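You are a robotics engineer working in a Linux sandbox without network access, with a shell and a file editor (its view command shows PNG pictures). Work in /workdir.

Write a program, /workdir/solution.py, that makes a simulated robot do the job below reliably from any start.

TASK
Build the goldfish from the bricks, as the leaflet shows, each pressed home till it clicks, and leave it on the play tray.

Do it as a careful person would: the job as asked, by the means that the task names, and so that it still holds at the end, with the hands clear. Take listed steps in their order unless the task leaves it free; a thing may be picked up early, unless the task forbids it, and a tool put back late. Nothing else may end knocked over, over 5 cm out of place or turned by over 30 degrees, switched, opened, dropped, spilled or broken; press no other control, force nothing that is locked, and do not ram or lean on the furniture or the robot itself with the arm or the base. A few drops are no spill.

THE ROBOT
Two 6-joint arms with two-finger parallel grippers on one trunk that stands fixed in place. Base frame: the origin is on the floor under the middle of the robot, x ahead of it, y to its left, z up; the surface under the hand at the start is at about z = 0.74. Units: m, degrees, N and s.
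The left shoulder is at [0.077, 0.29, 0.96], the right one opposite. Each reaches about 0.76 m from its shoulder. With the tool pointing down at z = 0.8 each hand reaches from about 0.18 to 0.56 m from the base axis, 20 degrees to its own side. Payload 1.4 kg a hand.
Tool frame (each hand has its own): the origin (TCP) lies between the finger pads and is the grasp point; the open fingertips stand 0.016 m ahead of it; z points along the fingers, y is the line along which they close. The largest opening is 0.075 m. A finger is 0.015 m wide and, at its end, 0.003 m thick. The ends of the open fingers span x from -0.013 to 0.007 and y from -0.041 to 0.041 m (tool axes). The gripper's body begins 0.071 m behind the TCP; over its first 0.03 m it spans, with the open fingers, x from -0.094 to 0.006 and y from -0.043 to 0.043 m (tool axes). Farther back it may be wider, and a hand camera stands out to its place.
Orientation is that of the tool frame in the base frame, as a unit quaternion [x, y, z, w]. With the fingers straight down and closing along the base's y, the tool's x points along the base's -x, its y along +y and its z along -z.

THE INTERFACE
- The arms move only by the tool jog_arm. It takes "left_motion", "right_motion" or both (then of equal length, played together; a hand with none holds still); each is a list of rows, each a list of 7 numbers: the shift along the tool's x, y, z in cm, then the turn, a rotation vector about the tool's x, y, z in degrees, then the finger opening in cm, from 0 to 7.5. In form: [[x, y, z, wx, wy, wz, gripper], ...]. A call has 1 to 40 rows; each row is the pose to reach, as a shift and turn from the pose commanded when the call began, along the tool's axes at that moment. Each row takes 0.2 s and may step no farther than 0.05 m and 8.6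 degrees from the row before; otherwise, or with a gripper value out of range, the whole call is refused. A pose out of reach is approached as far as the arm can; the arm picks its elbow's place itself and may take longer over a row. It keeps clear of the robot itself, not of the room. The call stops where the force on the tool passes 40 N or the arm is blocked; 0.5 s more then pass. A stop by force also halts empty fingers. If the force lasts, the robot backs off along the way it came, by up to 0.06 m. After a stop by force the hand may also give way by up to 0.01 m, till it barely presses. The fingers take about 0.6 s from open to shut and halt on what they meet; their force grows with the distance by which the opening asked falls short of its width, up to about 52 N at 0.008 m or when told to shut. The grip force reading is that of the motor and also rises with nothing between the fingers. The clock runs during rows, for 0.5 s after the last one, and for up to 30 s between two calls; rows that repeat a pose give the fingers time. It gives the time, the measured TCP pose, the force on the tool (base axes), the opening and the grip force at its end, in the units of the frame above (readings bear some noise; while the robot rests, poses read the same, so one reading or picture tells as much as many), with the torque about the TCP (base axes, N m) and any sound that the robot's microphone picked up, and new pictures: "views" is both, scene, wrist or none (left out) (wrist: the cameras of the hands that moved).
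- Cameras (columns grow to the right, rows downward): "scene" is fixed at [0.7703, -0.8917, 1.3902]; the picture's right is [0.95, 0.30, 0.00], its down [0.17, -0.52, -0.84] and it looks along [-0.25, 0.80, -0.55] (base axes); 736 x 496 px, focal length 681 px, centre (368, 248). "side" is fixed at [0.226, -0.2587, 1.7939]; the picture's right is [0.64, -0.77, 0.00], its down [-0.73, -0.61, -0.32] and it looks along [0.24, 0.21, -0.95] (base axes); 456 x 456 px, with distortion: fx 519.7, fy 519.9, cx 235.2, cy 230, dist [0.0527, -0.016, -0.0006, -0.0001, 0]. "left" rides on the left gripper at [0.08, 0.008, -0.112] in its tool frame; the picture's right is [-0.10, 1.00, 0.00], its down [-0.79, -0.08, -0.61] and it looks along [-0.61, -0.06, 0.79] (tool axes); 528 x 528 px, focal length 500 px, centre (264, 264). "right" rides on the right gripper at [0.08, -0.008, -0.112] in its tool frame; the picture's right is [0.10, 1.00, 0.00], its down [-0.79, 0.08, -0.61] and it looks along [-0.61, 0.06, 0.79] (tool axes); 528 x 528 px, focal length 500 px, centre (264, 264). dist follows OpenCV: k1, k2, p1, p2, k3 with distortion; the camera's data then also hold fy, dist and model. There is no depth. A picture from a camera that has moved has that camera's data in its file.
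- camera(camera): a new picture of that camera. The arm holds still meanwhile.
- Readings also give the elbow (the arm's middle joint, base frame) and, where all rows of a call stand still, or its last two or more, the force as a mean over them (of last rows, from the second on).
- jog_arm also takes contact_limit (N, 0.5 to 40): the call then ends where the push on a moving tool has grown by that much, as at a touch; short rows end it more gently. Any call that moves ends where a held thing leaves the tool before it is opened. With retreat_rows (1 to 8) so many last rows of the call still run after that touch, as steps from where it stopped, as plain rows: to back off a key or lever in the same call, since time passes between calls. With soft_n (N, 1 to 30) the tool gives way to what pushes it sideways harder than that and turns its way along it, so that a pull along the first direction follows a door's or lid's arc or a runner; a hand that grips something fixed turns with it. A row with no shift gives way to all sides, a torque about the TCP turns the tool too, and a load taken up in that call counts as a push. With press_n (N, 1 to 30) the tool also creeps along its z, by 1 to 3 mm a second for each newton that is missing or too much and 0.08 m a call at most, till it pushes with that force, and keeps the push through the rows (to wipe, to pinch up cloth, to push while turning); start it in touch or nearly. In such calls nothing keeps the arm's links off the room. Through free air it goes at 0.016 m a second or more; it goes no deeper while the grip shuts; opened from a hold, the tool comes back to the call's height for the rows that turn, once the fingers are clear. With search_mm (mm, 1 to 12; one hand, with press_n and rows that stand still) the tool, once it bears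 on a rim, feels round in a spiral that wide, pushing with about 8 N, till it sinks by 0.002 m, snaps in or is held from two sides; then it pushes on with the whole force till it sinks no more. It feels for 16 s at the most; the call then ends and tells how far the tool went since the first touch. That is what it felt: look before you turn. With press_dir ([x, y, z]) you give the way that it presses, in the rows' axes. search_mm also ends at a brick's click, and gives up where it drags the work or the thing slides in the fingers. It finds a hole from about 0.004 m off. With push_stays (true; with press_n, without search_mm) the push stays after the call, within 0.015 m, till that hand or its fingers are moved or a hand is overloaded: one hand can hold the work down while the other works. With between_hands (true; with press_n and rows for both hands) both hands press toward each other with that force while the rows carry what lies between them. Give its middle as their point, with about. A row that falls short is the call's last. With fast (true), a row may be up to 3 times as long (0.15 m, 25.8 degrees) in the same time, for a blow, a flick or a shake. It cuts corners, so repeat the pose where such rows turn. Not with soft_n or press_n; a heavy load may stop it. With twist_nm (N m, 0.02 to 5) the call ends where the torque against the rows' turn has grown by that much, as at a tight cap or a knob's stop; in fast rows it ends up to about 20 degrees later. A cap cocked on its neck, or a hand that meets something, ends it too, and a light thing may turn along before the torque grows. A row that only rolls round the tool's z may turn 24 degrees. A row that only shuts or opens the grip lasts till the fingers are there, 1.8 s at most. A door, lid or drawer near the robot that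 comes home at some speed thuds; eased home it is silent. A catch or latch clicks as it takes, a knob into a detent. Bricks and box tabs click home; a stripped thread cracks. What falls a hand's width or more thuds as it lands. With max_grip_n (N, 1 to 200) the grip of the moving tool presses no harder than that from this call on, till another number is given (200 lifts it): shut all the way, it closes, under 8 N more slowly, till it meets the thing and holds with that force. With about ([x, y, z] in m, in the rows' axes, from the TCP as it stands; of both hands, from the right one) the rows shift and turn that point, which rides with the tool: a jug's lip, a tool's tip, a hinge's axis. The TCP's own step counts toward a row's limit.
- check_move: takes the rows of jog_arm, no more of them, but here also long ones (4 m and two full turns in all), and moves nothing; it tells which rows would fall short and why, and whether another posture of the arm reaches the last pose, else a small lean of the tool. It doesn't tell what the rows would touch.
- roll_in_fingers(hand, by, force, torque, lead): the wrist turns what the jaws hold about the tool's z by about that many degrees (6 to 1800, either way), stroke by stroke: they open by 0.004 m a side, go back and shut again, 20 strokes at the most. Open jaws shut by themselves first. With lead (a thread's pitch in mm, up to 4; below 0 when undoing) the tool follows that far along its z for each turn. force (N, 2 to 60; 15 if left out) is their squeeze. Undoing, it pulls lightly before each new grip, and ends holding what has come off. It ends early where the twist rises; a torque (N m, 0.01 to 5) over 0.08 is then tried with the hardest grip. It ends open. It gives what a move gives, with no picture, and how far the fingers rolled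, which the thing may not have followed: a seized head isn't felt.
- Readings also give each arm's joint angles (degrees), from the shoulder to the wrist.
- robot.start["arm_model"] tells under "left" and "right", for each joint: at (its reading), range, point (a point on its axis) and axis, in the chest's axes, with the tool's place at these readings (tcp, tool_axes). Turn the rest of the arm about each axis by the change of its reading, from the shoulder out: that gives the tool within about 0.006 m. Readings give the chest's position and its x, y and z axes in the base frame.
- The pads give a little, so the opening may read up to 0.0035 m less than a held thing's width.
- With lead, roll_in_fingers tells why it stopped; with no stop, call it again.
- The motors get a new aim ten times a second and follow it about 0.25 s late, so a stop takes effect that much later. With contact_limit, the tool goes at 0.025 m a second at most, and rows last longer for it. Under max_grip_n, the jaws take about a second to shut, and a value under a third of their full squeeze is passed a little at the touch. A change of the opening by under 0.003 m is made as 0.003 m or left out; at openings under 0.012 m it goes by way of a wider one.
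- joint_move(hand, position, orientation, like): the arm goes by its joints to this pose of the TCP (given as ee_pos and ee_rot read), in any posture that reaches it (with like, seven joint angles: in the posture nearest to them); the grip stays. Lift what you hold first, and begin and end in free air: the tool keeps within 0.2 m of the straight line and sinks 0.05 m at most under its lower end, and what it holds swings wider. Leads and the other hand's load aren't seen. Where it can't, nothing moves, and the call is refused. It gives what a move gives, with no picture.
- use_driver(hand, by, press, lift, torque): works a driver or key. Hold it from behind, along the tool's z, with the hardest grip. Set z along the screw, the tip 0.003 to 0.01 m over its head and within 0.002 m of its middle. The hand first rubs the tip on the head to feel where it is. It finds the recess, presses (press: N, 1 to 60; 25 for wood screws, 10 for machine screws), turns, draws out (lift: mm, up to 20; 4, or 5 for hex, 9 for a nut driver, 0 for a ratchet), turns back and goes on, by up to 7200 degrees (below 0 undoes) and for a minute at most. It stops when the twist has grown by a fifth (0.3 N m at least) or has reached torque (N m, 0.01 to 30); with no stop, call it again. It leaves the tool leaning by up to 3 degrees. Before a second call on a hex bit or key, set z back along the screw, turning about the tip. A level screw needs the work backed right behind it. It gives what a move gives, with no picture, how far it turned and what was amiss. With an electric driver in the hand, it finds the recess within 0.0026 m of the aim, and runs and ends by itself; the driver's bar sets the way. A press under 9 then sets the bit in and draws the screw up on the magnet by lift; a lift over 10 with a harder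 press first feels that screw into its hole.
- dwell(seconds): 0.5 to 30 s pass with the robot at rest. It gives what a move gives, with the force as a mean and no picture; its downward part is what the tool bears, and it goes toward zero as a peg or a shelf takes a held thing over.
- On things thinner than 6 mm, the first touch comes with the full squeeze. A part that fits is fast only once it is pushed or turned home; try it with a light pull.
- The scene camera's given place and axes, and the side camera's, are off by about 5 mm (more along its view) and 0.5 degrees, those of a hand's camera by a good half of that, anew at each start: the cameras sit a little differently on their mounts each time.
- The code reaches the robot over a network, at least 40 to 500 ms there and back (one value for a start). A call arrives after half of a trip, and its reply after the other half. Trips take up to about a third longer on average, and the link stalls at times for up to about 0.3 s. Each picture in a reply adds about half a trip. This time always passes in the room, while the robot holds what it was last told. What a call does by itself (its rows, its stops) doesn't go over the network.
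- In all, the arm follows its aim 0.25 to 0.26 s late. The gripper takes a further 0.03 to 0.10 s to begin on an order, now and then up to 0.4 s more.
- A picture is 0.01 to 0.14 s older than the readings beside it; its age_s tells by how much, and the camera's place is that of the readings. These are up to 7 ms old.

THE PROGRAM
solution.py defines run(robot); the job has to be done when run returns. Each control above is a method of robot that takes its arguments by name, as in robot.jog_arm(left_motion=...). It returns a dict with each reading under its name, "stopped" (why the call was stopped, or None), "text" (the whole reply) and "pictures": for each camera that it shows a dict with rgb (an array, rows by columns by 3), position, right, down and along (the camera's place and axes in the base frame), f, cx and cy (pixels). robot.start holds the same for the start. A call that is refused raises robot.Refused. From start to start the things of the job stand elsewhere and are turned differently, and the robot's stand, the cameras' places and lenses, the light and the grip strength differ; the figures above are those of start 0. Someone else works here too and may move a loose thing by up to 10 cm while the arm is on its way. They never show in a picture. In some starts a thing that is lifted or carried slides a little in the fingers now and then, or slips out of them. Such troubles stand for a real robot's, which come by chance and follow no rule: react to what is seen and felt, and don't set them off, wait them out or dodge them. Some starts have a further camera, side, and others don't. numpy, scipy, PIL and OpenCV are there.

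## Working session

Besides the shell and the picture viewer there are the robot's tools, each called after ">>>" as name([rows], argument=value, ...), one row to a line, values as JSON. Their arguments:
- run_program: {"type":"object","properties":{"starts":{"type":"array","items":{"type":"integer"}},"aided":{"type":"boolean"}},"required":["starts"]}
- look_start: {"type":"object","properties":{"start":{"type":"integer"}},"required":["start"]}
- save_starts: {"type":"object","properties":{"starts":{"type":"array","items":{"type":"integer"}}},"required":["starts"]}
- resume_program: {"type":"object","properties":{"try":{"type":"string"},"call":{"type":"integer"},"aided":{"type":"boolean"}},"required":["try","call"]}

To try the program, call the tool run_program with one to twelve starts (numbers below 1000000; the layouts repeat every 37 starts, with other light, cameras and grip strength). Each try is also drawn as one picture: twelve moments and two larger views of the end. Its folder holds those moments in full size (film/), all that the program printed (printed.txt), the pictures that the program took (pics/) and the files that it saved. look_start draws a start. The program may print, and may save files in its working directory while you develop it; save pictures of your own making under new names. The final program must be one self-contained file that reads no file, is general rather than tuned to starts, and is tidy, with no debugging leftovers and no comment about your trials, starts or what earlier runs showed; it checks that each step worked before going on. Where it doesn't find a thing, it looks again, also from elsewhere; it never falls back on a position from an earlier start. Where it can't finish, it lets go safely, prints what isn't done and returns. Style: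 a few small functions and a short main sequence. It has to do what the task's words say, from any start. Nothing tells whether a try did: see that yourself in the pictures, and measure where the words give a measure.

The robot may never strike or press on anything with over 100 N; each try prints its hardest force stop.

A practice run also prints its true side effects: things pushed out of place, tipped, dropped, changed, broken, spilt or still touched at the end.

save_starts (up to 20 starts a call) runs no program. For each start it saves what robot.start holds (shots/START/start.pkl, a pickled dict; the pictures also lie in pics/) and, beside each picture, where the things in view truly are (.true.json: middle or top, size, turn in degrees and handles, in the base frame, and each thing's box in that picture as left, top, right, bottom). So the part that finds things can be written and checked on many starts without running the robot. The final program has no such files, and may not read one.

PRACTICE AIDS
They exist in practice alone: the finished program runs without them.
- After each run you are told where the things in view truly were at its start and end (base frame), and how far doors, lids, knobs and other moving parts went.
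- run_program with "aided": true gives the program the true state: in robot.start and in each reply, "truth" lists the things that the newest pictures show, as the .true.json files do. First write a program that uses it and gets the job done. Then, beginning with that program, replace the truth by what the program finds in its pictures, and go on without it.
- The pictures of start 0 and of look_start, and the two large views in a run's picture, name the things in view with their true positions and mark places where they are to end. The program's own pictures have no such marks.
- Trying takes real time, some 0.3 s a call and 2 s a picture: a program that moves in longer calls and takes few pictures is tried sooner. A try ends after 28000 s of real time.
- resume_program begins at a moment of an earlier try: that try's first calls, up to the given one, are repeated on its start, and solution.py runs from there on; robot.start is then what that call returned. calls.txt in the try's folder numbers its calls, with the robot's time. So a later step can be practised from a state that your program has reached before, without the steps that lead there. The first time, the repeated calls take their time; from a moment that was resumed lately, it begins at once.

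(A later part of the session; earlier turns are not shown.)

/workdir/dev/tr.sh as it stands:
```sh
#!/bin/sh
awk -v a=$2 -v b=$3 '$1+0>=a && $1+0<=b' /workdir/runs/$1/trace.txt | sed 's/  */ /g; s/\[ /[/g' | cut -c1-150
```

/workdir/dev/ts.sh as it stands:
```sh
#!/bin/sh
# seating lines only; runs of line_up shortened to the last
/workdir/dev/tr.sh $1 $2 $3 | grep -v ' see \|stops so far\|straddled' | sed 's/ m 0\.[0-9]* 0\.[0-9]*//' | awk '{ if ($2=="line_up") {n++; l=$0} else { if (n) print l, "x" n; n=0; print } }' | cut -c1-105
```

```bash
cd /workdir; dev/ts.sh 016_start371 160 306
```

```text
160 DONE 7 merit 0.63 clock 430.0 real 770
160 STEP 8 orange 2x4 plate
160 take orange 2x4 plate right yaw 0 tilt 16 tip [0. 0. 2.85] at [429.2 -162.8 746. 88.8 0.6]
166 load [1.11 0.55 -0.21 -0.26 -0.35 -0.4 ] 0.63
166 held [1.89 0.08 -0.31 0.02 0.39 -0.24] 0.63 0.0306
166 put_down [499.5 -15.8 744. -30.2 0. ]
167 load [-0.6 -0.06 0.41 -0.11 0.33 -0.02] 0.59
170 take orange 2x4 plate left yaw 0 tilt 23 tip [8. 0. 3.54] at [501.8 -16.9 744. -30.3 0. ]
176 load [0.54 0.53 -0.04 -0.04 -0.17 -0.02] 0.63
176 held [0.21 -0.05 -0.79 -0.42 -0.51 0.25] 0.63 0.0306
177 __init_ [-3.07 0.83 26.45 26.23 0.41 0.46] d 0.3 F -0.5
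177 attempt aim 0.0 away [-0.24 0.97 0.01] side -1 q [-14. 48. 67. 61. -21. 72.]
178 come_ne [-2.85 2.91 12.67 12.57 0.1 0.1 ] d 0.3 F 1.5
180 line_up [-2.87 -0.07 13.14 12.81 -0.01 0.89] d 0.3 F -0.4 x2
181 draw_in [-3.25 -0.13 3.99 3.65 0.06 0.87] d 0.3 F 5.1
182 draw_in [0.56 1.59 4.32 4.12 0.02 0.63] d -0.27 F 1.8
183 back_of [-3.4 1.4 7.61 7.35 0.1 0.85] d -0.07 F -2.8
183 attempt aim 0.0 away [-0.24 0.97 0.01] side -1 q [-14. 51. 68. 60. -22. 73.]
184 come_ne [-3.41 3.31 8.57 8.33 0.13 0.54] d -0.07 F -0.9
186 line_up [-3.59 0.15 8.88 8.53 0.04 0.88] d -0.07 F -1.0 x2
187 draw_in [-3.5 0.1 4.3 3.94 0.03 1.06] d -0.07 F 4.4
188 draw_in [0.84 0.23 4.06 3.84 -0.04 0.86] d -0.16 F 1.0
189 draw_in [0.93 0.21 4.01 3.8 -0.04 0.8 ] d -0.16 F 5.2
190 draw_in [0.93 0.23 4.06 3.87 -0.05 0.7 ] d -0.16 F 5.6
191 draw_in [0.63 0.19 4.02 3.84 -0.03 0.64] d -0.16 F 2.9
192 ['heard: click']
192 press_h [0.2 -0.66 -0.21 -0.39 -0.15 0.66] d -0.16 F 22.0
195 DONE 8 merit 0.65 clock 521.3 real 932
195 STEP 9 orange 2x3 plate
195 take orange 2x3 plate left yaw 0 tilt 9 tip [-8. 0. 2.14] at [438. -7.9 744.6 -92.7 0.7]
200 load [0.48 -0. 0.77 0.16 -0.03 -0.32] 0.64
200 held [-0.16 0.04 -0.6 0.06 -0.01 -0.06] 0.64 0.0306
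201 find_model [504.1 59.7 749.5 -89.6 0.7] 0.35
201 TROUBLE in see_model the base plate isn't where it was
201 RECOVER
203 find_model [509.9 118.5 737.5 -89.8 0.6] 0.67
203 level left [0.97 -3.18 -2.31] [511. 119.7 738.2 -89.8 0. ]
203 put_down [442.1 250. 744. -90. 0. ]
204 load [0.27 -0.03 -0.32 -0.09 0.44 -0.03] 0.63
207 plate [511. 119.7 744. -89.8 0. ]
207 STEP 9 orange 2x3 plate
207 take orange 2x3 plate left yaw 0 tilt 16 tip [-8. 0. 2.85] at [440.4 248.4 744. -89.9 0. ]
212 load [0.04 -2.49 -0.07 0.01 -0.25 1.24] 0.63
212 held [1.8 0.13 0.1 0.03 1.03 0.66] 0.63 0.0306
213 __init_ [4.49 3.79 25.57 25.38 0.37 1.03] d 0.3 F -0.1
213 attempt aim 0.0 away [0.39 -0.92 -0.02] side 1 q [-24. 59. 48. 69. -16. 64.]
214 come_ne [2.55 -2.23 11.75 11.76 -0.05 0.35] d 0.3 F 2.3
217 line_up [1.93 0.24 10.79 10.64 0.06 0.87] d 0.3 F -0.8 x3
218 draw_in [1.26 0.34 5.68 5.52 0.07 0.88] d 0.3 F 4.2
219 draw_in [1.22 0.33 5.8 5.62 0.03 1.01] d 0.3 F 6.0
220 draw_in [-3.46 0.43 5.63 5.42 0. 0.93] d 0.3 F 2.4
221 back_of [-5.51 -1.52 6.43 6.16 0.08 1.31] d 2.49 F -2.1
221 attempt aim 0.0 away [0.41 -0.91 -0.02] side 1 q [-24. 59. 52. 66. -15. 63.]
222 come_ne [5.03 -4.26 8.56 8.64 0.01 0.13] d 2.49 F 1.0
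223 line_up [4.4 -0.16 10.58 10.4 0.13 1.4 ] d 2.49 F 0.2 x1
224 draw_in [0.72 -0.03 3.97 3.76 0.13 1.43] d 2.49 F 5.6
225 draw_in [0.72 0.01 4.08 3.85 0.15 1.39] d 2.49 F 3.7
226 draw_in [-0.24 0.11 4.12 3.88 0.14 1.43] d 2.49 F 5.0
227 load [-0.87 -0.07 0.24 -0.44 3.6 -0.23] 0.65
227 press_h [-0.52 0.58 3.74 3.04 -0.13 4.85] d 2.49 F 20.9
228 load [0.27 -0.11 -0.37 -0.29 3.9 -0.29] 0.64
228 press_h [-0.19 -0.14 3.45 2.79 -0.1 4.59] d 2.49 F 25.1
229 load [0.07 -0.09 -0.09 -0.28 3.99 0.07] 0.66
229 press_h [0.07 -0.61 3.48 2.86 0.23 4.39] d 2.49 F 27.7
230 load [-0.33 0.03 0.05 0. 4.32 0.08] 0.65
230 press_h [0.24 -0.8 3.64 3.03 0.3 4.54] d 2.49 F 30.7
232 back_of [-0.93 -0.94 9.46 8.72 0.25 4.62] d 2.49 F -0.9
232 attempt aim 0.0 away [0.34 -0.94 -0.02] side 1 q [-20. 53. 64. 55. -26. 65.]
233 come_ne [1.48 -7.5 6.51 6.53 -0.3 0.43] d 2.49 F 0.2
238 line_up [2.67 0.35 8.8 8.36 0.31 2.68] d 2.49 F 0.7 x5
239 draw_in [1.24 0.32 4.58 4.12 0.33 2.65] d 2.49 F 5.2
240 draw_in [1.35 0.09 4.49 4.02 0.34 2.69] d 2.76 F 4.5
241 draw_in [1.35 0.04 4.49 4.01 0.35 2.68] d 2.8 F 3.9
242 draw_in [1.33 0.05 4.53 4.05 0.36 2.71] d 2.84 F 4.5
243 draw_in [1.33 -0.07 4.5 4.02 0.36 2.72] d 2.95 F 4.0
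244 draw_in [1.16 -0.19 4.48 4. 0.36 2.71] d 2.98 F 4.7
245 draw_in [-1.4 -1.09 4.38 3.91 0.26 2.47] d 2.99 F 5.6
246 back_of [-4.21 -1.11 9.43 8.94 0.21 2.7 ] d 2.79 F -1.8
246 attempt aim 0.4 away [0.33 -0.94 -0.02] side 1 q [-20. 51. 68. 52. -28. 65.]
247 come_ne [3.31 -8.12 10.7 10.82 -0.24 0.33] d 2.79 F 0.8
249 line_up [4.02 0.59 8.79 8.32 0.38 3.03] d 2.79 F -0.9 x2
250 draw_in [1.48 0.17 4.27 3.78 0.33 2.98] d 2.79 F 5.8
251 draw_in [1.38 0.54 4.48 3.99 0.33 2.98] d 2.3 F 4.7
252 draw_in [1.35 0.57 4.52 4.02 0.37 2.98] d 2.27 F 3.7
253 draw_in [1.36 0.52 4.49 3.99 0.37 2.99] d 2.32 F 4.9
254 draw_in [1.34 0.51 4.56 4.05 0.38 2.99] d 2.29 F 5.0
255 draw_in [1.32 0.43 4.53 4.01 0.38 3. ] d 2.39 F 4.0
256 draw_in [-0.62 -0.24 4.48 3.98 0.3 2.83] d 2.42 F 5.5
257 back_of [-3.18 -1.1 6.93 6.44 0.22 2.99] d 2.42 F -1.9
257 attempt aim -0.4 away [0.33 -0.94 -0.02] side 1 q [-20. 51. 69. 52. -28. 65.]
258 come_ne [3.9 -7.28 10.33 10.46 -0.1 0.19] d 2.42 F -0.1
262 line_up [4.23 -0.64 8.26 7.95 0.49 2.18] d 2.42 F -1.2 x4
263 draw_in [4.82 -0.65 6.6 6.28 0.51 2.26] d 2.42 F 4.8
264 back_of [3.02 -0.64 9.91 9.6 0.48 2.18] d 2.42 F -1.9
264 attempt aim 0.8 away [0.33 -0.95 -0.02] side 1 q [-19. 52. 68. 52. -28. 65.]
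265 come_ne [3.7 -7.08 12.5 12.62 -0.36 0.18] d 2.42 F 1.3
267 line_up [4.17 0.77 10.2 9.84 0.24 2.38] d 2.42 F 0.1 x2
268 draw_in [3.28 0.8 6.46 6.08 0.44 2.37] d 2.42 F 6.4
269 back_of [1.95 0.78 10.92 10.57 0.41 2.36] d 2.42 F -1.4
269 attempt aim -0.8 away [0.32 -0.95 -0.02] side 1 q [-19. 52. 67. 52. -28. 66.]
270 come_ne [4.05 -6.95 12.24 12.4 -0.11 0.11] d 2.42 F 1.4
272 line_up [4.07 -0.92 10.58 10.36 0.39 1.79] d 2.42 F -0.6 x2
273 draw_in [1.41 -0.87 4.58 4.32 0.41 1.78] d 2.42 F 5.6
274 back_of [1.16 -1.65 11.07 10.8 0.39 1.96] d 3.17 F -1.4
274 TROUBLE in add_brick the orange 2x3 plate didn't go onto its studs
274 RECOVER
276 find_model [516.4 122.1 746.6 -90.4 1.6] 0.68
276 level left [0.13 -1.79 -2.31] [512.3 122.9 743.4 -90.4 0. ]
276 put_down [433.6 5.8 744. -90. 0. ]
277 load [-0.67 0.03 0.2 -0.02 0.2 0.01] 0.68
280 plate [512.3 122.9 744. -90.4 0. ]
280 STEP 9 orange 2x3 plate
280 take orange 2x3 plate left yaw 0 tilt 9 tip [0. 0. 2.14] at [432.1 4.5 744. -90.2 0. ]
285 load [0.4 0.47 0.57 0.11 -0.01 -0.01] 0.63
285 held [0.98 -0.01 0.55 -0.92 0.42 -0.05] 0.63 0.0306
286 __init_ [8.93 2.31 23.62 23.56 -0.53 1.34] d 0.3 F -0.9
286 attempt aim 0.0 away [0.46 -0.89 -0.01] side 1 q [-27. 63. 40. 73. -8. 61.]
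287 come_ne [1.63 -0.69 8.51 8.5 0.27 0.35] d 0.3 F 0.4
294 line_up [4.25 0.41 27.47 27.29 0.3 1.28] d 0.3 F 0.1 x7
295 draw_in [-4.7 0.53 6.14 5.8 0.31 1.06] d 0.3 F 0.8
296 draw_in [4.51 0.39 3.99 3.93 0.34 0.87] d 0.3 F 2.3
297 back_of [8.7 0.32 16.65 16.78 0.3 0.45] d 0.21 F -0.3
297 attempt aim 0.0 away [0.47 -0.88 -0.01] side 1 q [-28. 66. 35. 76. -7. 59.]
298 come_ne [-1.45 -1.08 7.48 7.31 0.32 0.73] d 0.21 F 0.1
301 line_up [1.85 0.11 12.68 12.63 0.34 0.52] d 0.21 F -0.4 x3
302 draw_in [0.11 -0.21 3.18 3.06 0.14 0.64] d 0.21 F 4.9
303 ['heard: click']
303 press_h [0.09 -0.37 -0.25 -0.3 0.08 0.25] d 0.21 F 20.2
306 DONE 9 merit 0.66 clock 758.1 real 1481
306 STEP 10 orange 2x2 sloped brick
306 take orange 2x2 sloped brick left yaw -180 tilt 23 tip [0. 0. 9.34] at [497.9 233.8 739.8 87. 0.7]
```

```bash
cd /workdir; cat dev/e21.py; cat dev/mkset.py; cat dev/e23.py; ls -la /tmp/set.pkl; du -sh runs
```

```text
from common import *
import solution as S
from solution import *
hops = [flat(i * PITCH, j * PITCH, 0) for i, j in product((0, -1, 1), repeat=2)]
for run in sys.argv[1:]:
    R=load_run(run); L=open(f'/workdir/runs/{run}/trace.txt').read().split('\n')
    calls=[(int(l.split()[0]),l.split()[1]) for l in L if len(l.split())>1 and l.split()[1] in('__init_','come_ne','draw_in','press_h')]
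    res=[]; t=time.time()
    for i,tag in calls:
        v,sc,a=replay(R,i); m=colour_masks(v,sc.tray)
        p,me=fit_model(v,m,sc.built,sc.base,a.carried())
        lk=np.array([likeness(v,m,sc.built,p@h,a.carried()) for h in hops])
        res.append((i,tag,len(sc.built),p[:3,3]*1000,round(me,2),round(lk[0],3),round(lk[0]-lk[1:].max(),4)))
    print(run,len(res),'time',round((time.time()-t)/len(res),2),'margins',np.percentile([r[-1] for r in res],[0,5,50])*100)
    for q,r in zip(res,res[1:]):
        if r[-1]<.006 or (r[1]!='__init_' and norm((r[3]-q[3])[:2])>9): print('   ',*r,q[3])
"""collects, for each seated brick, hover views and the true pose of the brick in the camera (from the click frame)"""
from common import *
import solution as S
from solution import *
data=[]
for d in sorted(glob.glob('/workdir/runs/'+sys.argv[1]+'*')):
    run=d.split('/')[-1]; R=load_run(run); L=[l.split() for l in open(d+'/trace.txt') if len(l.split())>1]
    for k,w in enumerate(L):
        if w[1]!='DONE' or (run.endswith('375')): continue
        j=max(j for j in range(k) if L[j][1]=='held'); seq=[(int(x[0]),x[1]) for x in L[j:k] if x[1] in('held','__init_','come_ne','line_up','draw_in','press_h')]
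        if seq[-1][1]!='press_h': continue
        v,sc,a=replay(R,seq[-1][0]); n=len(sc.built)-1; sh,place=LEAFLET[n]; b=a.carried()[0][1]
        b=fit(v,alone(sh),b,HELD,reach=10)[0]
        guess=frame(sc.base[:3,:3],(b@inv(place))[:3,3]); guess=frame(pos=(b-guess@place)[:3,3])@guess
        base,m=fit(v,sc.built,guess,LOOSE,[(sh,b)],10,(-1.5,0,1.5))
        base,m=fit(v,sc.built,base,LOOSE,[(sh,b)])
        true=inv(v.pose)@base@place
        hov=[i for i,t in seq if t in('come_ne','line_up')]
        frames=[]
        for i in (seq[0][0],seq[1][0],hov[-1],seq[-1][0]):
            v,sc2,a=replay(R,i); frames.append((i,dict(a.reply['pictures'][a.hand]),a.mount,a.width(),inv(v.pose)@a.carried()[0][1],inv(v.pose)@sc2.base))
        data.append((run,n,true,m,frames))
pickle.dump(data,open('/tmp/set.pkl','wb')); print(len(data))
from common import *
import solution as S
from solution import *
data=pickle.load(open('/tmp/set.pkl','rb'))
G=lambda x,s: cv2.GaussianBlur(x,(0,0),s)
def grads(v,kind):
    x=v.rgb.astype(np.float32)
    if kind[0]=='log': return
    p,s,w=kind[1:]
    l=G(((x+20)/100)**p,s); d=G(l,w)*p
    v.gx,v.gy=cv2.Sobel(l,-1,1,0,scale=1/8)/d,cv2.Sobel(l,-1,0,1,scale=1/8)/d
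def evaluate(kind,show=False):
    res={}; lat=[]; ms=[]
    for run,n,true,m,frames in data:
        sh,place=LEAFLET[n]; row=[]; vs=[]
        for i,pic,mount,w,pose,base in frames:
            v=S.View(pic,np.eye(4)); v.cover_hand(mount,w); grads(v,kind); vs.append(v)
        b,m=fit(v,alone(BASE)+LEAFLET[:n],true@inv(place),LOOSE,[(sh,true)]); true=b@place; ray=unit(true[:3,3])
        for v,(i,pic,mount,w,pose,base) in zip(vs,frames):
            others=[(s,(b if v is vs[-1] else base)@p) for s,p in LEAFLET[:n]] if i!=frames[0][0] else []
            p,m2=fit(v,alone(sh),pose,HELD,others,reach=12); e=(p-true)[:3,3]*1000; row.append(e@ray)
            if v is vs[2]: lat.append(norm(e-ray*(e@ray))); ms.append((m,m2))
        res.setdefault(n,[]).append(row)
    if show:
        for n,r in sorted(res.items()): r=np.array(r); print(LEAFLET[n][0].name.ljust(26),'mean',r.mean(0),'sd',r.std(0),r[:,:3].mean(1).round(1))
    a=np.vstack(list(res.values())); print(kind,'mean',a.mean(0),'sd',a.std(0),'avg2',a[:,:2].mean(1).std().round(2),'avg3', a[:,:3].mean(1).std().round(2),'lateral',np.percentile(lat,[50,90]),np.mean(ms,0),flush=True)
if __name__=='__main__':
    for k in eval(sys.argv[1]): evaluate(k,len(sys.argv)>2)
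-rw-r--r-- 1 agent agent 324799970 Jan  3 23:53 /tmp/set.pkl
1.4G	runs
```

```bash
cd /workdir; dev/ts.sh 016_start370 335 470 | head -130
```

```text
335 DONE 13 merit 0.61 clock 820.8 real 1587
335 STEP 14 black 1x1 round brick
335 take black 1x1 round brick left yaw -180 tilt 23 tip [0. 0. 9.34] at [419. 145.2 743.1 -120. 0.2]
340 load [-0.53 -1.27 1.22 -0.98 1.41 0. ] 0.74
340 held [-1.31 0. -0.15 -0.07 1.42 -0.17] 0.74 0.0146
341 load [0.24 -0.28 0.17 -0.74 -0.07 -0. ] 0.6
341 __init_ [-0.07 2.51 38.96 38.97 0.39 0.46] d 0.3 F -0.6
341 attempt aim 0.0 away [-0.66 0.75 0.01] side -1 q [-39. 57. 44. 61. -17. 42.]
342 come_ne [-6.77 0.92 4.43 4.27 0.5 1.78] d 0.3 F 2.8
345 line_up [-3.42 -0.09 6.33 6.23 0.83 1.64] d 0.3 F -0.4 x3
346 draw_in [-1.3 -0.1 4.14 4.1 0.83 1.64] d 0.3 F 4.2
347 draw_in [-1.15 -0.21 4.05 4.02 0.8 1.68] d 0.46 F 7.5
348 draw_in [-0.63 -0.22 4.01 3.99 0.75 1.63] d 0.49 F 3.5
349 draw_in [1.97 0.5 3.86 3.92 0.99 1.47] d 0.49 F 4.4
350 draw_in [1.4 0.63 3.94 4. 0.89 1.33] d 0.37 F 4.0
351 draw_in [0.97 0.58 3.96 4. 0.98 1.46] d 0.36 F 5.2
352 draw_in [0.01 0.64 4.01 4.02 0.82 1.18] d 0.36 F 5.6
353 press_h [-0.04 0.66 4.04 4.04 0.67 0.89] d 0.36 F 13.6
354 ['heard: pop']
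355 draw_in [-1.38 0.66 4.04 3.99 0.55 0.72] d 0.36 F 6.2
356 back_of [-4.28 0.7 8.42 8.32 0.63 1.29] d 0.35 F -0.9
356 attempt aim 0.0 away [-0.66 0.75 0.01] side -1 q [-39. 57. 52. 53. -18. 43.]
357 come_ne [-4.99 2.06 4.2 4.09 0.13 0.8 ] d 0.35 F 0.8
361 line_up [-2.26 -0.28 12.98 12.91 -0.7 1.03] d 0.35 F -1.0 x4
362 draw_in [-3.37 -0.39 4.12 4.01 -0.47 0.94] d 0.35 F 2.6
363 draw_in [-3.15 -0.31 4.09 3.99 -0.7 0.62] d 0.37 F 4.4
364 draw_in [-0.48 -0.45 4.03 4.01 -0.3 0.98] d 0.36 F 2.1
365 draw_in [0.58 -0.19 1.92 1.94 -1.11 0.81] d 0.36 F 0.9
366 ['heard: click']
366 press_h [0.48 -0.18 -0.16 -0.14 -1.04 0.81] d 0.36 F 13.7
369 DONE 14 merit 0.62 clock 904.4 real 1801
369 STEP 15 black 1x1 round brick
369 take black 1x1 round brick right yaw 0 tilt 16 tip [0. 0. 21.05] at [423.5 96.3 744. 60. 1.2]
374 load [-0.8 0.9 1.58 -0.08 -0.63 -0. ] 0.76
374 held [-1.83 0.14 -0.97 0.41 -0.19 2.69] 0.76 0.0085
375 find_model [495.3 -77.5 743.4 2.2 3.9] 0.22
375 __init_ [-0.3 18.23 35.84 35.58 -0.87 0.52] d 0.3 F 1.0
375 attempt aim 0.0 away [-0.46 1.34 0.03] side -1 q [30. 40. 72. 60. 17. -63.]
376 come_ne [-18.17 -26.59 21.77 22.79 0.5 2.65] d 0.3 F 9.1
378 line_up [-1.09 0.11 26.18 26.19 1.79 7.37] d 0.3 F 0.7 x2
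379 ['heard: click']
379 draw_in [-0.14 2.11 4.56 4.53 1.96 7.78] d 0.3 F 7.0
380 back_of [-2.09 3.72 8.76 8.76 1.41 7.95] d 1.16 F -1.2
380 attempt aim 0.0 away [-0.5 1.32 0.03] side -1 q [28. 41. 78. 50. 25. -66.]
381 come_ne [0.04 3.41 9.42 9.37 -0.26 1.09] d 1.16 F -0.4
390 line_up [-4.31 2.86 8.29 8.34 -0.36 0.69] d 1.16 F -0.2 x9
391 back_of [-4.63 2.85 11.69 11.75 -0.43 0.62] d 1.16 F -2.2
391 attempt aim 0.0 away [-0.41 1.35 0.03] side -1 q [32. 41. 77. 51. 16. -62.]
392 come_ne [-1.92 5.45 13.43 13.38 -0.03 0.42] d 1.16 F 1.2
401 line_up [-3.82 2.21 15.62 15.67 -0.12 0.86] d 1.16 F -1.0 x9
402 back_of [-4.19 2.28 16.01 16.06 -0.06 0.85] d 1.16 F -1.4
402 attempt aim 0.4 away [-0.41 1.35 0.03] side -1 q [32. 41. 76. 52. 16. -62.]
403 come_ne [-1.86 5.96 13.53 13.46 -0.02 0.36] d 1.16 F 0.8
412 line_up [-4.43 2.65 11.82 11.87 -0.36 0.54] d 1.16 F 0.5 x9
413 back_of [-4.4 2.48 14.98 15.02 -0.42 0.6 ] d 1.16 F -0.9
413 attempt aim -0.4 away [-0.42 1.35 0.03] side -1 q [31. 41. 76. 53. 16. -62.]
414 come_ne [-1.4 4.45 12.69 12.64 -0.2 0.36] d 1.16 F 2.2
423 line_up [-3.34 1.92 12.91 12.95 -0.15 0.84] d 1.16 F -0.3 x9
424 back_of [-3.72 2.02 15.42 15.47 -0.16 0.81] d 1.16 F -1.0
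424 attempt aim 0.8 away [-0.42 1.35 0.03] side -1 q [31. 41. 76. 53. 16. -62.]
425 come_ne [-2.3 3.92 11.14 11.12 -0.17 0.23] d 1.16 F 0.1
434 line_up [-2.99 1.9 8.29 8.32 -0.26 0.19] d 1.16 F -0.5 x9
435 back_of [-2.92 1.85 13.76 13.79 -0.25 0.07] d 1.16 F -0.9
435 attempt aim -0.8 away [-0.43 1.35 0.03] side -1 q [31. 41. 77. 52. 17. -63.]
436 come_ne [-2.87 2.17 9.5 9.52 -0.15 0.17] d 1.16 F 1.1
445 line_up [-3.06 1.89 8.61 8.65 0.07 0.77] d 1.16 F -0.1 x9
446 back_of [-3.29 1.85 11.07 11.12 -0.01 0.68] d 1.16 F -2.4
446 TROUBLE in add_brick the black 1x1 round brick didn't go onto its studs
446 RECOVER
448 find_model [469.6 -93.9 747.3 93.8 1.5] 0.64
448 level right [-2.48 3.42 -4.66] [467.4 -97. 745.6 93.8 0. ]
448 put_down [501.9 -218.8 744. 0. 0. ]
449 load [0.49 0.1 -0.33 0.29 -0.22 -0. ] 0.74
452 plate [467.4 -97. 744. 93.8 0. ]
452 STEP 15 black 1x1 round brick
452 take black 1x1 round brick right yaw 0 tilt 2 tip [0. 0. 19.61] at [503.4 -219.3 744. 56.9 0. ]
456 TROUBLE in take the black 1x1 round brick wasn't gripped squarely
456 RECOVER
459 find_model [459. -99.6 747.1 94.4 3.1] 0.64
459 level right [-0.18 1.33 -4.62] [459.9 -91.7 748.1 94.4 0. ]
460 noted right 3 of 3 []
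460 plate [459.9 -91.7 744. 94.4 0. ]
460 STEP 15 black 1x1 round brick
460 take black 1x1 round brick right yaw -90 tilt 2 tip [0. 0. 19.61] at [517.9 -212.3 747.2 -180. 0.6]
467 TROUBLE in straddle the fingers didn't get round the brick
```

```bash
cd /workdir; for d in runs/016*; do echo $d; grep -E "heard|DONE" $d/trace.txt | awk '{ if ($2=="DONE") printf "|%s| ", $3; else {n=$1; $1=""; $2=""; gsub(/[\]\047]/,""); gsub(/^ */,""); printf "%s:%s ", n, $0} } END {print ""}'; done; cat runs/016_start390/printed.txt | head -20; ls runs/016_start390
```

```text
runs/016_start370
28:click |1| 52:click |2| 67:click |3| 85:click |4| 114:click |5| 133:click |6| 155:click |7| 210:click |8| 240:click |9| |10| 278:click |11| 306:click |12| 332:click |13| 354:pop 366:click |14| 379:click 
runs/016_start371
38:click |1| 51:click |2| 66:click |3| 94:click |4| 119:click |5| 138:click, pop |6| 153:click 157:click |7| 192:click |8| 303:click |9| 320:click |10| 333:click |11| 379:click |12| 418:click, pop |13| 441:click |14| 497:click 502:pop 
runs/016_start373
33:click |1| 74:click |2| 95:click |3| 112:click |4| 127:click |5| 143:click |6| 157:click |7| 193:click |8| 215:click |9| |10| 253:click |11| 274:click |12| 301:click 303:pop 304:click 309:pop 313:click |13| 345:click |14| 
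runs/016_start375
43:click |1| |2| 
runs/016_start378
26:click |1| 44:click |2| 59:click |3| 75:click |4| 92:click |5| 110:click |6| 128:click |7| 143:click |8| 160:click |9| 173:click |10| 194:click |11| 213:click |12| 227:click |13| 240:click |14| 
runs/016_start383
45:click |1| 82:click |2| 96:click |3| 112:click |4| 131:click |5| 162:click |6| 187:click |7| 210:click |8| 238:click |9| 254:click |10| 271:click |11| 300:click |12| 325:click |13| |14| 381:click |15| 419:click |16| 437:click 438:click |17| 
runs/016_start390
31:click |1| 56:click |2| 70:click |3| 96:click |4| 119:click |5| 136:click |6| 184:click |7| 214:click |8| 248:click |9| |10| 281:click |11| 323:click |12| 341:click |13| 358:pop 372:click |14| 391:click |15| 418:click 420:click |16| 443:click 444:click |17| 
runs/016_start399
22:click |1| 45:click |2| 58:click |3| 73:click |4| 88:click |5| 105:click |6| 164:click |7| 
Setback: the orange 2x4 brick isn't where it was
Setback: the orange 2x3 plate isn't where it was
real time 2399 in calls 2214 calls 449 pictures 357 clock 1249.4
BUILT 17
calls.txt
film
film.png
log.pkl
pics
printed.txt
solution.py
trace.txt
```

```bash
cd /workdir; dev/ts.sh 016_start371 126 160; echo; dev/ts.sh 016_start371 405 456; echo;  dev/ts.sh 016_start390 350 394
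```

```text
127 load [-0.04 2.21 0.56 0.39 0.2 0.25] 0.63
127 held [-0.97 0.05 1.68 0.06 -1.42 0.01] 0.63 0.0306
128 __init_ [3.37 -3.23 33.02 32.91 0.05 0.9 ] d 0.3 F 1.3
128 attempt aim 0.0 away [0.44 -0.9 -0.01] side 1 q [-26. 65. 37. 78. -7. 61.]
129 come_ne [0.08 -2.53 9.63 9.62 -0.12 0.2 ] d 0.3 F 0.4
131 line_up [1.53 0.27 12.7 12.52 -0.16 0.99] d 0.3 F -0.6 x2
132 draw_in [-5.88 14.74 4.34 3.97 -0.1 1. ] d 0.3 F 5.1
133 back_of [3.15 0.01 12.48 12.29 -0.1 1.02] d 0.26 F -0.2
133 attempt aim 0.0 away [0.44 -0.9 -0.01] side 1 q [-27. 64. 43. 72. -6. 61.]
134 come_ne [6.87 -2.22 12.29 12.24 -0.21 0.71] d 0.26 F 0.5
136 line_up [2.95 -0.08 14.09 13.94 -0.13 1.04] d 0.26 F 0.2 x2
137 draw_in [0. -0.23 2.62 2.47 -0.05 1.07] d 0.26 F 4.7
138 ['heard: click, pop']
138 press_h [-0.05 -0.18 -0.03 -0.15 0.02 0.68] d 0.26 F 16.5
141 DONE 6 merit 0.66 clock 385.1 real 664
141 STEP 7 yellow 2x4 plate
141 take yellow 2x4 plate left yaw -90 tilt 9 tip [0. 0. 2.14] at [570.2 314.5 742.6 88.6 0.7]
147 load [-0.51 -0.09 0.16 -0.33 0.14 -0.16] 0.63
147 held [0.08 -2.29 0.11 -0.01 -0.65 -0.07] 0.63 0.0626
148 __init_ [-3.44 -0.49 16.64 16.59 0.45 0.21] d 0.3 F 0.0
148 attempt aim 0.0 away [0. 0. 0.] side -1 q [-24. 59. 49. 72. -8. 64.]
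149 come_ne [-1.07 -0.54 12.38 12.32 -0.05 0.27] d 0.3 F 0.0
152 line_up [0.31 -0.02 14.01 13.92 -0.03 0.49] d 0.3 F 0.6 x3
153 ['heard: click']
153 draw_in [-2.98 0.25 3.75 3.62 -0.02 0.49] d 0.3 F 4.1
154 draw_in [-1.36 0.55 4.11 4.01 0. 0.4 ] d -0.2 F 3.0
155 draw_in [-1.37 0.53 4.09 3.99 -0. 0.4 ] d -0.18 F 3.5
156 draw_in [0.13 -0.19 2.89 2.85 -0.02 0.25] d -0.2 F 5.0
157 ['heard: click']
157 press_h [6.39 -14.89 -0.48 -0.29 0.05 0.31] d -0.2 F 18.9
160 DONE 7 merit 0.63 clock 430.0 real 770
160 STEP 8 orange 2x4 plate
160 take orange 2x4 plate right yaw 0 tilt 16 tip [0. 0. 2.85] at [429.2 -162.8 746. 88.8 0.6]

405 __init_ [19.53 -9.91 3.28 3.54 -0.82 2.03] d 0.3 F 1.2
405 attempt aim 0.0 away [0.48 -0.88 0. ] side 1 q [-29. 74. 18. 88. -2. 59.]
406 come_ne [19.53 -9.81 3.27 3.44 -1.18 1.9 ] d 0.3 F 10.0
415 line_up [17.88 0.55 3.61 3.41 -1.05 3.29] d 0.3 F 2.2 x9
416 back_of [17.86 0.59 3.66 3.44 -0.99 3.24] d 0.3 F 7.1
417 finish [-0.25 -0.34 3.05 2.9 0.26 1.03] d 0.3 F 0.3
418 ['heard: click, pop']
418 press_h [0.06 -0.2 -0.58 -0.68 0.48 0.91] d 0.3 F 11.5
421 DONE 13 merit 0.64 clock 1050.7 real 2051
421 STEP 14 black 1x1 round brick
421 take black 1x1 round brick right yaw 60 tilt 30 tip [0. 0. 10.] at [617.5 -140.5 739.5 -59.8 0.1]
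426 load [3.32 -1. 0.45 0.48 -0.44 -0. ] 0.64
426 held [0.89 1.6 3.08 1.26 -0.98 1.64] 0.64 0.0143
426 put_down [467.8 -1.3 744. -84.7 0. ]
427 load [0.2 0.34 -0.3 -0.2 0.03 0. ] 0.61
430 take black 1x1 round brick left yaw 0 tilt 9 tip [0. 0. 11.94] at [470. -2.3 744. -116.9 0. ]
439 load [-0.61 2.55 0.92 0.28 -0.17 0. ] 0.53
439 held [-2.82 -0.46 0.56 -1.54 -0.09 -4.8 ] 0.53 0.0143
440 __init_ [-6.39 -1.46 41.12 41.01 -2.22 0.81] d 0.3 F 0.5
440 attempt aim 0.0 away [0.58 -0.81 -0.02] side 1 q [-28. 63. 33. 80. -5. 49.]
441 ['heard: click']
441 come_ne [2.99 -3.6 3.42 3.5 -0.62 0.61] d 0.3 F -0.4
450 line_up [-0.27 -0.14 -1.06 -1.06 1.73 3.59] d 0.3 F 2.9 x9
451 back_of [-0.17 -0.08 -1.06 -1.06 1.46 3.45] d 0.3 F 4.5
452 finish [0.13 -0.1 -0.78 -0.77 1.46 0.66] d 0.3 F 1.5
453 press_h [0.03 -0.16 -0.84 -0.84 0.7 0.65] d 0.3 F 8.7
456 DONE 14 merit 0.63 clock 1143.7 real 2215
456 STEP 15 black 1x1 round brick
456 take black 1x1 round brick right yaw 60 tilt 30 tip [0. 0. 10.] at [627.2 -90.2 742.5 -30. 0.1]

350 __init_ [0.53 0.44 39.65 39.62 -0.16 0.26] d 0.3 F -0.3
350 attempt aim 0.0 away [-0.33 0.94 -0.01] side -1 q [-35. 66. 28. 78. -23. 72.]
351 load [0.39 0.1 0.34 0.41 -0.08 -0. ] 0.51
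351 come_ne [-6.38 0.55 4.29 4.49 -0.1 1.47] d 0.3 F -0.7
353 line_up [-2.51 0.09 8.23 8.31 -0.6 0.68] d 0.3 F 0.1 x2
354 draw_in [-2.21 0.02 3.55 3.62 -0.11 0.23] d 0.3 F 5.9
355 draw_in [-1.92 0.54 4.03 4.09 -0.13 0.57] d -0.33 F 5.9
356 draw_in [0.92 0.5 4.03 4. -0.32 0.01] d -0.18 F 5.3
357 draw_in [0.08 0.48 3.97 3.97 -0.3 0.27] d -0.18 F 5.8
358 ['heard: pop']
358 press_h [0.08 0.45 3.97 3.97 -0.16 0.34] d -0.18 F 11.9
360 draw_in [0.19 0.53 3.99 3.98 -0.34 0.9 ] d -0.18 F 6.5
361 draw_in [0.2 0.52 3.97 3.97 -0.37 1.04] d -0.18 F 5.6
362 draw_in [-1.23 0.46 3.93 3.96 -0.27 0.81] d -0.18 F 5.9
363 back_of [-3.3 0.17 12.74 12.83 -0.45 0.61] d -0.26 F -0.2
363 attempt aim 0.0 away [-0.33 0.94 -0.01] side -1 q [-35. 63. 41. 69. -23. 72.]
364 come_ne [-2.76 0.59 14.28 14.36 -0.23 0.39] d -0.26 F -0.7
368 line_up [-2.43 0.11 11.92 11.98 -0.28 0.57] d -0.26 F 0.3 x4
369 draw_in [-1.98 -0.02 4. 4.05 0.5 0.79] d -0.26 F 7.0
370 draw_in [-1.72 0.04 4.03 4.08 0.34 1.05] d -0.18 F 3.4
371 draw_in [0.2 -0.42 1.51 1.51 0.37 0.8 ] d -0.05 F 2.7
372 ['heard: click']
372 press_h [0.31 -0.38 -0.25 -0.25 0.03 0.51] d -0.05 F 13.7
375 DONE 14 merit 0.65 clock 1037.8 real 2005
375 STEP 15 black 1x1 round brick
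375 take black 1x1 round brick left yaw -180 tilt 16 tip [0. 0. 21.05] at [484.4 113.1 742.3 60.1 0.5]
379 load [0.37 -0.18 0.71 2.89 0.27 -0.01] 0.66
379 held [-1.39 0.73 -1.06 2.23 -0.52 0.12] 0.66 0.0083
380 __init_ [2.32 -0.63 37.14 37.07 0.03 0.68] d 0.3 F 0.9
380 attempt aim 0.0 away [-1.3 0.55 -0.03] side -1 q [-38. 56. 44. 70. -16. 70.]
381 come_ne [-6.89 0.02 7.4 7.58 0.48 1.41] d 0.3 F 0.4
382 line_up [-2.91 0.05 6.72 6.79 0.26 0.33] d 0.3 F 0.1 x1
383 load [1.32 -0.32 1.78 -0.55 1.41 -0.01] 0.52
383 draw_in [-1.51 1.41 4.61 4.65 0.23 1.62] d 0.3 F 6.5
384 back_of [-3. 0.89 10.27 10.35 0.28 1.4 ] d 1.19 F -1.4
384 attempt aim 0.0 away [-1.3 0.55 -0.03] side -1 q [-38. 55. 52. 64. -16. 71.]
385 come_ne [-6.8 0.18 6.8 6.96 0.07 0.38] d 1.19 F 0.6
387 line_up [-4.35 0.01 8.17 8.27 -0.19 0.7 ] d 1.19 F 0.8 x2
388 draw_in [-1.26 -0.05 4.02 4.05 -0.47 1.08] d 1.19 F 3.3
389 draw_in [-1.2 -0.05 3.96 3.99 -0.54 1.13] d 1.25 F 2.8
390 draw_in [-0.21 -0.35 2.88 2.88 -0.38 0.74] d 1.24 F 1.6
391 ['heard: click']
391 press_h [-0.28 -0.34 -0.06 -0.05 -0.08 0.09] d 1.24 F 10.8
394 DONE 15 merit 0.64 clock 1082.7 real 2096
394 STEP 16 red 2x3 sloped brick
394 take red 2x3 sloped brick left yaw 90 tilt 42 tip [0. 0. 5.21] at [670.8 44. 744.8 -110.2 0.8]
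```

```bash
cd /workdir; dev/ts.sh 016_start370 243 260 | grep -v "load\|draw_in\|line_up\|come_ne\|__init"; dev/ts.sh 016_start373 218 233| grep -v "load\|draw_in\|line_up\|come_ne\|__init"; dev/ts.sh 016_start390 251 269| grep -v "load\|draw_in\|line_up\|come_ne\|__init";  dev/ts.sh 016_start383 241 257| grep -v "load\|draw_in\|line_up\|come_ne\|__init"; dev/ts.sh 016_start378 163 176| grep -v "load\|draw_in\|line_up\|come_ne\|__init"; dev/ts.sh 016_start371 306 323| grep -v "load\|draw_in\|line_up\|come_ne\|__init"; dev/ts.sh 016_start383 345 361
```

```text
243 DONE 9 merit 0.68 clock 599.8 real 1132
243 STEP 10 orange 2x2 sloped brick
243 take orange 2x2 sloped brick right yaw -180 tilt 9 tip [0. 0. 7.94] at [571.2 -227.6 751.6 -90.4 2. ]
249 held [1.17 0.39 -1.05 1.47 -0.06 -0.65] 0.59 0.0306
250 attempt aim 0.0 away [0. 0. 0.] side -1 q [25. 43. 76. 58. 12. -74.]
255 press_h [0.26 0.29 0.06 0.01 0.29 0.22] d -0.37 F 18.1
256 press_h [0.27 0.3 -0.06 -0.14 0.22 0.44] d -0.37 F 22.6
257 press_h [0.27 0.28 -0.18 -0.32 0.26 0.87] d -0.37 F 26.4
260 DONE 10 merit 0.66 clock 636.2 real 1224
260 STEP 11 orange 2x2 brick
260 take orange 2x2 brick right yaw 0 tilt 9 tip [0. 0. 7.94] at [450.7 -297.7 747.6 88.8 2.2]
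218 DONE 9 merit 0.59 clock 551.1 real 1077
218 STEP 10 orange 2x2 sloped brick
218 take orange 2x2 sloped brick left yaw -180 tilt 9 tip [0. 0. 7.94] at [513.5 165.4 744.1 77.9 0.8]
222 held [-0.88 0.01 -1.21 0.12 -3.43 0.28] 0.52 0.0307
223 attempt aim 0.0 away [0. 0. 0.] side -1 q [-41. 39. 82. 54. -12. 61.]
228 press_h [-0.02 0.08 0.18 0.07 -0.47 0.58] d 0.08 F 19.5
229 press_h [0.03 0.09 0.15 0.02 -0.51 0.65] d 0.08 F 20.2
230 press_h [0.01 0.02 0.05 -0.05 -0.42 0.65] d 0.08 F 26.7
233 DONE 10 merit 0.57 clock 582.6 real 1160
233 STEP 11 orange 2x2 brick
233 take orange 2x2 brick right yaw -180 tilt 9 tip [0. 0. 7.94] at [308.7 -194.8 741.7 164.9 0.7]
251 DONE 9 merit 0.6 clock 711.0 real 1316
251 STEP 10 orange 2x2 sloped brick
251 take orange 2x2 sloped brick right yaw -180 tilt 9 tip [0. 0. 7.94] at [498.1 -238.7 746.6 -111.3 0.6
256 held [1.65 0.06 -0.42 -0.22 -1.85 0.45] 0.54 0.0307
257 attempt aim 0.0 away [0. 0. 0.] side -1 q [30. 45. 72. 57. 6. -49.]
264 press_h [-0.06 0.07 0.05 0.04 -0.13 0.06] d 0.91 F 17.3
265 press_h [-0.02 0.06 -0. -0.02 -0.2 0.12] d 0.91 F 22.5
266 press_h [-0.02 0.12 -0.03 -0.03 -0.12 0.02] d 0.91 F 26.5
269 DONE 10 merit 0.6 clock 754.4 real 1418
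269 STEP 11 orange 2x2 brick
269 take orange 2x2 brick right yaw 0 tilt 9 tip [0. 0. 7.94] at [360.2 -264.8 739.5 67. 2.7]
241 DONE 9 merit 0.68 clock 624.9 real 1095
241 STEP 10 orange 2x2 sloped brick
241 take orange 2x2 sloped brick right yaw 0 tilt -12 tip [0. 0. 8.25] at [588.2 -162.6 749.4 -87.3 1.3]
246 held [2.72 0.22 1.16 1.37 -0.46 0.1 ] 0.59 0.031
247 find_model [474.4 -23.9 749.4 94.2 1.3] 0.58
247 attempt aim 0.0 away [0. 0. 0.] side -1 q [19. 46. 76. 56. 13. 103.]
254 ['heard: click']
254 press_h [-0.37 -0.4 -0.32 -0.44 0. 0.78] d 0.56 F 16.7
257 DONE 10 merit 0.57 clock 669.8 real 1183
257 STEP 11 orange 2x2 brick
257 take orange 2x2 brick right yaw 0 tilt 9 tip [0. 0. 7.94] at [469.1 -234.9 742. 91.2 2.2]
163 DONE 9 merit 0.67 clock 449.2 real 871
163 STEP 10 orange 2x2 sloped brick
163 take orange 2x2 sloped brick left yaw -180 tilt 9 tip [0. 0. 7.94] at [496.6 285. 741.5 96.4 0.5]
167 held [-1.31 -0.11 0.05 -0.4 -0.89 0.1 ] 0.6 0.0308
168 attempt aim 0.0 away [0. 0. 0.] side -1 q [-30. 36. 88. 52. -7. 53.]
173 ['heard: click']
173 press_h [0.04 -0.09 0.05 0. -0.17 0.32] d -0.55 F 19.0
176 DONE 10 merit 0.65 clock 480.9 real 940
176 STEP 11 orange 2x2 brick
176 take orange 2x2 brick right yaw -180 tilt 23 tip [0. 0. 9.34] at [416. -131.9 740.3 -85.2 0.8]
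306 DONE 9 merit 0.66 clock 758.1 real 1481
306 STEP 10 orange 2x2 sloped brick
306 take orange 2x2 sloped brick left yaw -180 tilt 23 tip [0. 0. 9.34] at [497.9 233.8 739.8 87. 0.7]
311 held [-0.44 0.65 0.37 2.8 -0.45 -1.29] 0.63 0.0306
312 attempt aim 0.0 away [0. 0. 0.] side -1 q [-15. 43. 74. 56. -21. 70.]
320 ['heard: click']
320 press_h [-0. -0.04 -0.18 -0.33 -0.17 1.1 ] d 0.6 F 17.8
323 DONE 10 merit 0.65 clock 793.8 real 1567
323 STEP 11 orange 2x2 brick
323 take orange 2x2 brick left yaw 0 tilt 23 tip [0. 0. 9.34] at [619.8 292.6 739.3 -4.3 0.8]
345 draw_in [0.33 -0.13 3.23 3.23 -1.01 0.78] d -0.78 F 0.7
346 press_h [0.24 -0.1 1.49 1.49 -0.78 0.66] d -0.78 F 10.5
347 press_h [0.2 -0.05 1.41 1.41 -0.74 0.54] d -0.78 F 15.1
348 press_h [0.21 0.05 1.19 1.19 -0.82 0.47] d -0.78 F 19.5
349 press_h [0.18 0.09 1.06 1.07 -0.8 0.43] d -0.78 F 22.9
351 draw_in [0.25 -0. 1.02 1.02 -0.82 0.53] d -0.78 F 4.2
352 draw_in [0.28 -0.01 0.99 0.99 -0.89 0.5 ] d -0.78 F 4.5
353 draw_in [0.3 -0.05 0.99 0.99 -0.51 0.63] d -0.78 F 2.0
354 draw_in [0.37 -0.02 1.05 1.05 0.5 1.22] d -0.78 F 2.8
355 draw_in [0.43 0.09 1.2 1.2 2.98 2.84] d -0.78 F 2.7
356 press_h [-0. 0.13 0.81 0.81 0.07 0.22] d -0.78 F 21.7
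357 press_h [-0.01 0.16 0.7 0.7 -0.03 0.18] d -0.78 F 22.9
358 press_h [-0.01 0.18 0.64 0.64 -0.04 0.18] d -0.78 F 22.8
361 DONE 14 merit 0.67 clock 940.7 real 1771
361 STEP 15 black 1x1 round brick
361 take black 1x1 round brick left yaw -180 tilt 16 tip [0. 0. 21.05] at [432.1 215.2 743.9 90. 1. ]
```

```bash
cd /workdir; dev/ts.sh 016_start390 404 449; dev/ts.sh 016_start383 422 441; grep -h "press_h" -B1 runs/016*/trace.txt | grep -A1 "heard: click" | grep press_h | awk '{print $NF}' | sort -n | tr '\n' ' '
```

```text
409 load [0.14 -0.22 0.1 0.23 0.06 -0.13] 0.52
409 held [-0.58 0.04 -1.36 0.23 -1.12 -0.3 ] 0.52 0.0307
410 __init_ [-8.42 -4.87 21.57 21.2 0.31 1.59] d 0.3 F 0.5
410 attempt aim 0.0 away [0. 0. 0.] side -1 q [32. 46. 65. 63. 4. -47.]
411 come_ne [-2.48 0.69 12.14 12.09 0.12 0.16] d 0.3 F 0.7
414 line_up [-4.5 -0.15 10.02 9.93 0.04 0.27] d 0.3 F 0.2 x3
415 draw_in [-1.77 0.01 4.01 3.93 -0.06 0.25] d 0.3 F 2.7
416 draw_in [-1.68 0.05 3.95 3.82 -0.06 0.4 ] d 0.21 F 2.3
417 draw_in [-0.89 -0.12 4.06 4.01 0.08 0.14] d -0.03 F 1.7
418 ['heard: click']
418 draw_in [0.13 0.15 3.06 3.01 0.15 0.16] d -0.03 F 1.8
419 press_h [0.49 0.04 -0.26 -0.32 0.28 0.27] d -0.03 F 21.5
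420 ['heard: click']
422 DONE 16 merit 0.57 clock 1163.8 real 2251
422 STEP 17 orange 2x2 sloped brick
422 take orange 2x2 sloped brick left yaw -90 tilt 36 tip [0. 0. 4.73] at [617.7 73.2 743.7 69.9 1.6]
428 load [-0.88 -0.23 0.73 -0.01 0.06 0.5 ] 0.69
428 held [0.53 -0.42 0.26 -0.2 -2.25 0.39] 0.69 0.0311
428 put_down [399.1 -171.6 744. 43.7 0. ]
429 load [-0.07 -0.03 -0.02 -0.17 0.07 0.06] 0.65
432 take orange 2x2 sloped brick right yaw 0 tilt 9 tip [0. 0. 7.94] at [401.4 -174.3 744. 43.9 0. ]
437 load [0.35 0.35 -0.14 0.58 -0.46 0. ] 0.64
437 held [2.62 0.25 -1.58 1.05 -0.74 0.21] 0.64 0.0307
438 __init_ [2.03 -5.84 35.32 35.3 -0.55 0.22] d 0.3 F -1.2
438 attempt aim 0.0 away [0.78 0.63 0.01] side 1 q [35. 61. 32. 81. 3. -42.]
439 come_ne [-1.41 4.69 6.62 6.45 0.38 0.73] d 0.3 F -0.2
442 line_up [1.38 0.25 8.5 8.18 0.4 1.75] d 0.3 F -0.5 x3
443 ['heard: click']
443 draw_in [1.03 0.63 2.24 1.92 0.58 1.83] d 0.3 F 3.9
444 ['heard: click']
444 press_h [0.88 0.81 -0.66 -0.68 0.05 0.08] d 0.3 F 18.6
447 DONE 17 merit 0.59 clock 1242.8 real 2394
422 DONE 16 merit 0.55 clock 1102.1 real 2075
422 STEP 17 orange 2x2 sloped brick
422 take orange 2x2 sloped brick left yaw -180 tilt 23 tip [0. 0. 9.34] at [564.3 157.6 743.6 93.5 0.6]
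428 load [0.28 -0.49 0.54 -0.46 0.52 0.41] 0.64
428 held [-0.67 -0.03 0.57 0.05 0.1 0.26] 0.64 0.0308
429 __init_ [-2.91 17.97 36.14 35.94 0.38 2.23] d 0.3 F -0.7
429 attempt aim 0.0 away [-0.56 0.83 -0.01] side -1 q [-32. 52. 50. 63. -17. 54.]
430 come_ne [-4.16 2.05 10.78 10.76 -0.38 0.16] d 0.3 F 1.5
431 line_up [-4.51 -0.08 11.84 11.71 -0.43 0.55] d 0.3 F -0.1 x1
432 draw_in [-0.82 -0.49 4.04 3.94 -0.53 0.5 ] d 0.3 F 3.5
433 draw_in [-0.61 -0.58 4.06 3.95 -0.49 0.47] d 0.3 F 6.6
434 draw_in [1.1 -0.5 3.53 3.46 -0.57 0.42] d 0.3 F 2.2
435 draw_in [0.72 0.13 4.12 4.06 -0.58 0.48] d -0.61 F 6.0
436 draw_in [0.72 0.14 4.12 4.05 -0.61 0.51] d -0.61 F 5.7
437 ['heard: click']
437 draw_in [-0.06 0.11 3.59 3.52 -0.55 0.41] d -0.61 F 3.5
438 ['heard: click']
438 press_h [0.05 -0.09 0.11 0.05 -0.33 0.33] d -0.61 F 17.7
441 DONE 17 merit 0.65 clock 1155.3 real 2187
10.2 10.3 10.8 11.5 13.7 13.7 14.3 15.6 16.0 16.0 16.2 16.2 16.3 16.4 16.4 16.5 16.7 16.8 17.1 17.2 17.4 17.4 17.4 17.5 17.5 17.7 17.8 18.2 18.4 18.4 18.6 18.7 18.8 18.9 18.9 19.0 19.2 19.2 19.2 19.2 19.3 19.4 19.4 19.4 19.5 19.5 19.5 19.6 19.8 20.2 20.2 20.9 20.9 21.0 21.1 21.2 21.5 21.5 21.9 22.0 22.0 22.0 22.1 22.1 22.1 22.2 22.4 22.6 22.6 22.6 22.7 23.3 23.7 24.0 24.9 25.7 25.7 25.8 25.8 26.0 26.1 26.2 26.3 26.6 26.6 26.9 27.1 27.2 27.5 27.8 27.8 
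```

```bash
cd /workdir; cat > dev/e24.py <<'E'
"""line-up residuals: is the across error after a nudge correlated from one nudge to the next?"""
import glob,re,numpy as np
np.set_printoptions(precision=2,suppress=True,linewidth=200)
P=[];F=[]
for d in sorted(glob.glob('/workdir/runs/016*')):
    seqs=[];cur=None;hand=None
    for l in open(d+'/trace.txt'):
        w=l.replace('[',' ').replace(']',' ').split()
        if len(w)<2: continue
        if w[1]=='take': hand='L' if 'left' in w else 'R'
        if w[1]=='attempt': aim=float(w[3]); sd=1 if float(w[6])>0 else -1; cur=[]; seqs.append((hand,sd,cur))
        if w[1]=='line_up' and abs(float(w[3]))<3 and float(w[5])>4.6 and abs(float(w[2]))<9: cur.append(float(w[3])-aim)
    out=d[-3:]
    for h in 'LR':
        for s in (1,-1):
            x=np.array(sum([c[:3] for hh,ss,c in seqs if hh==h and ss==s],[]))
            if len(x): out+=f'  {h}{s:+d} n{len(x)} {x.mean():.2f}±{x.std():.2f}'
    print(out)
    for h,s,c in seqs:
        if max(map(abs,c+[0]))<1.7: P+=list(zip(c,c[1:])); F+=c[:1]
P=np.array(P); print(len(P),np.corrcoef(P.T)[0,1],np.polyfit(*P.T,1),P.std(0),np.std(F))
E
python dev/e24.py
```

```text
370  L+1 n11 0.10±0.41  R+1 n29 1.28±0.96  R-1 n18 -0.04±0.46
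371  L+1 n8 0.20±0.37  L-1 n43 0.20±0.42
373  L+1 n3 -0.01±0.34  L-1 n13 -0.25±0.37  R-1 n8 0.25±0.69
375  L-1 n2 0.37±0.23
378  L+1 n4 0.13±0.43  L-1 n18 -0.31±0.36  R-1 n7 0.13±0.40
383  L+1 n16 -0.04±0.43  L-1 n2 0.18±0.05  R+1 n6 -0.06±0.39  R-1 n24 0.57±0.53
390  L+1 n11 -0.19±0.39  L-1 n1 0.16±0.00  R+1 n13 -0.18±0.51  R-1 n31 0.14±0.48
399  L+1 n3 -0.01±0.31  L-1 n1 0.06±0.00  R+1 n2 0.42±0.66  R-1 n11 0.01±0.37
209 0.3323675478267486 [0.26 0.14] [0.63 0.49] 0.5535299446198002
```

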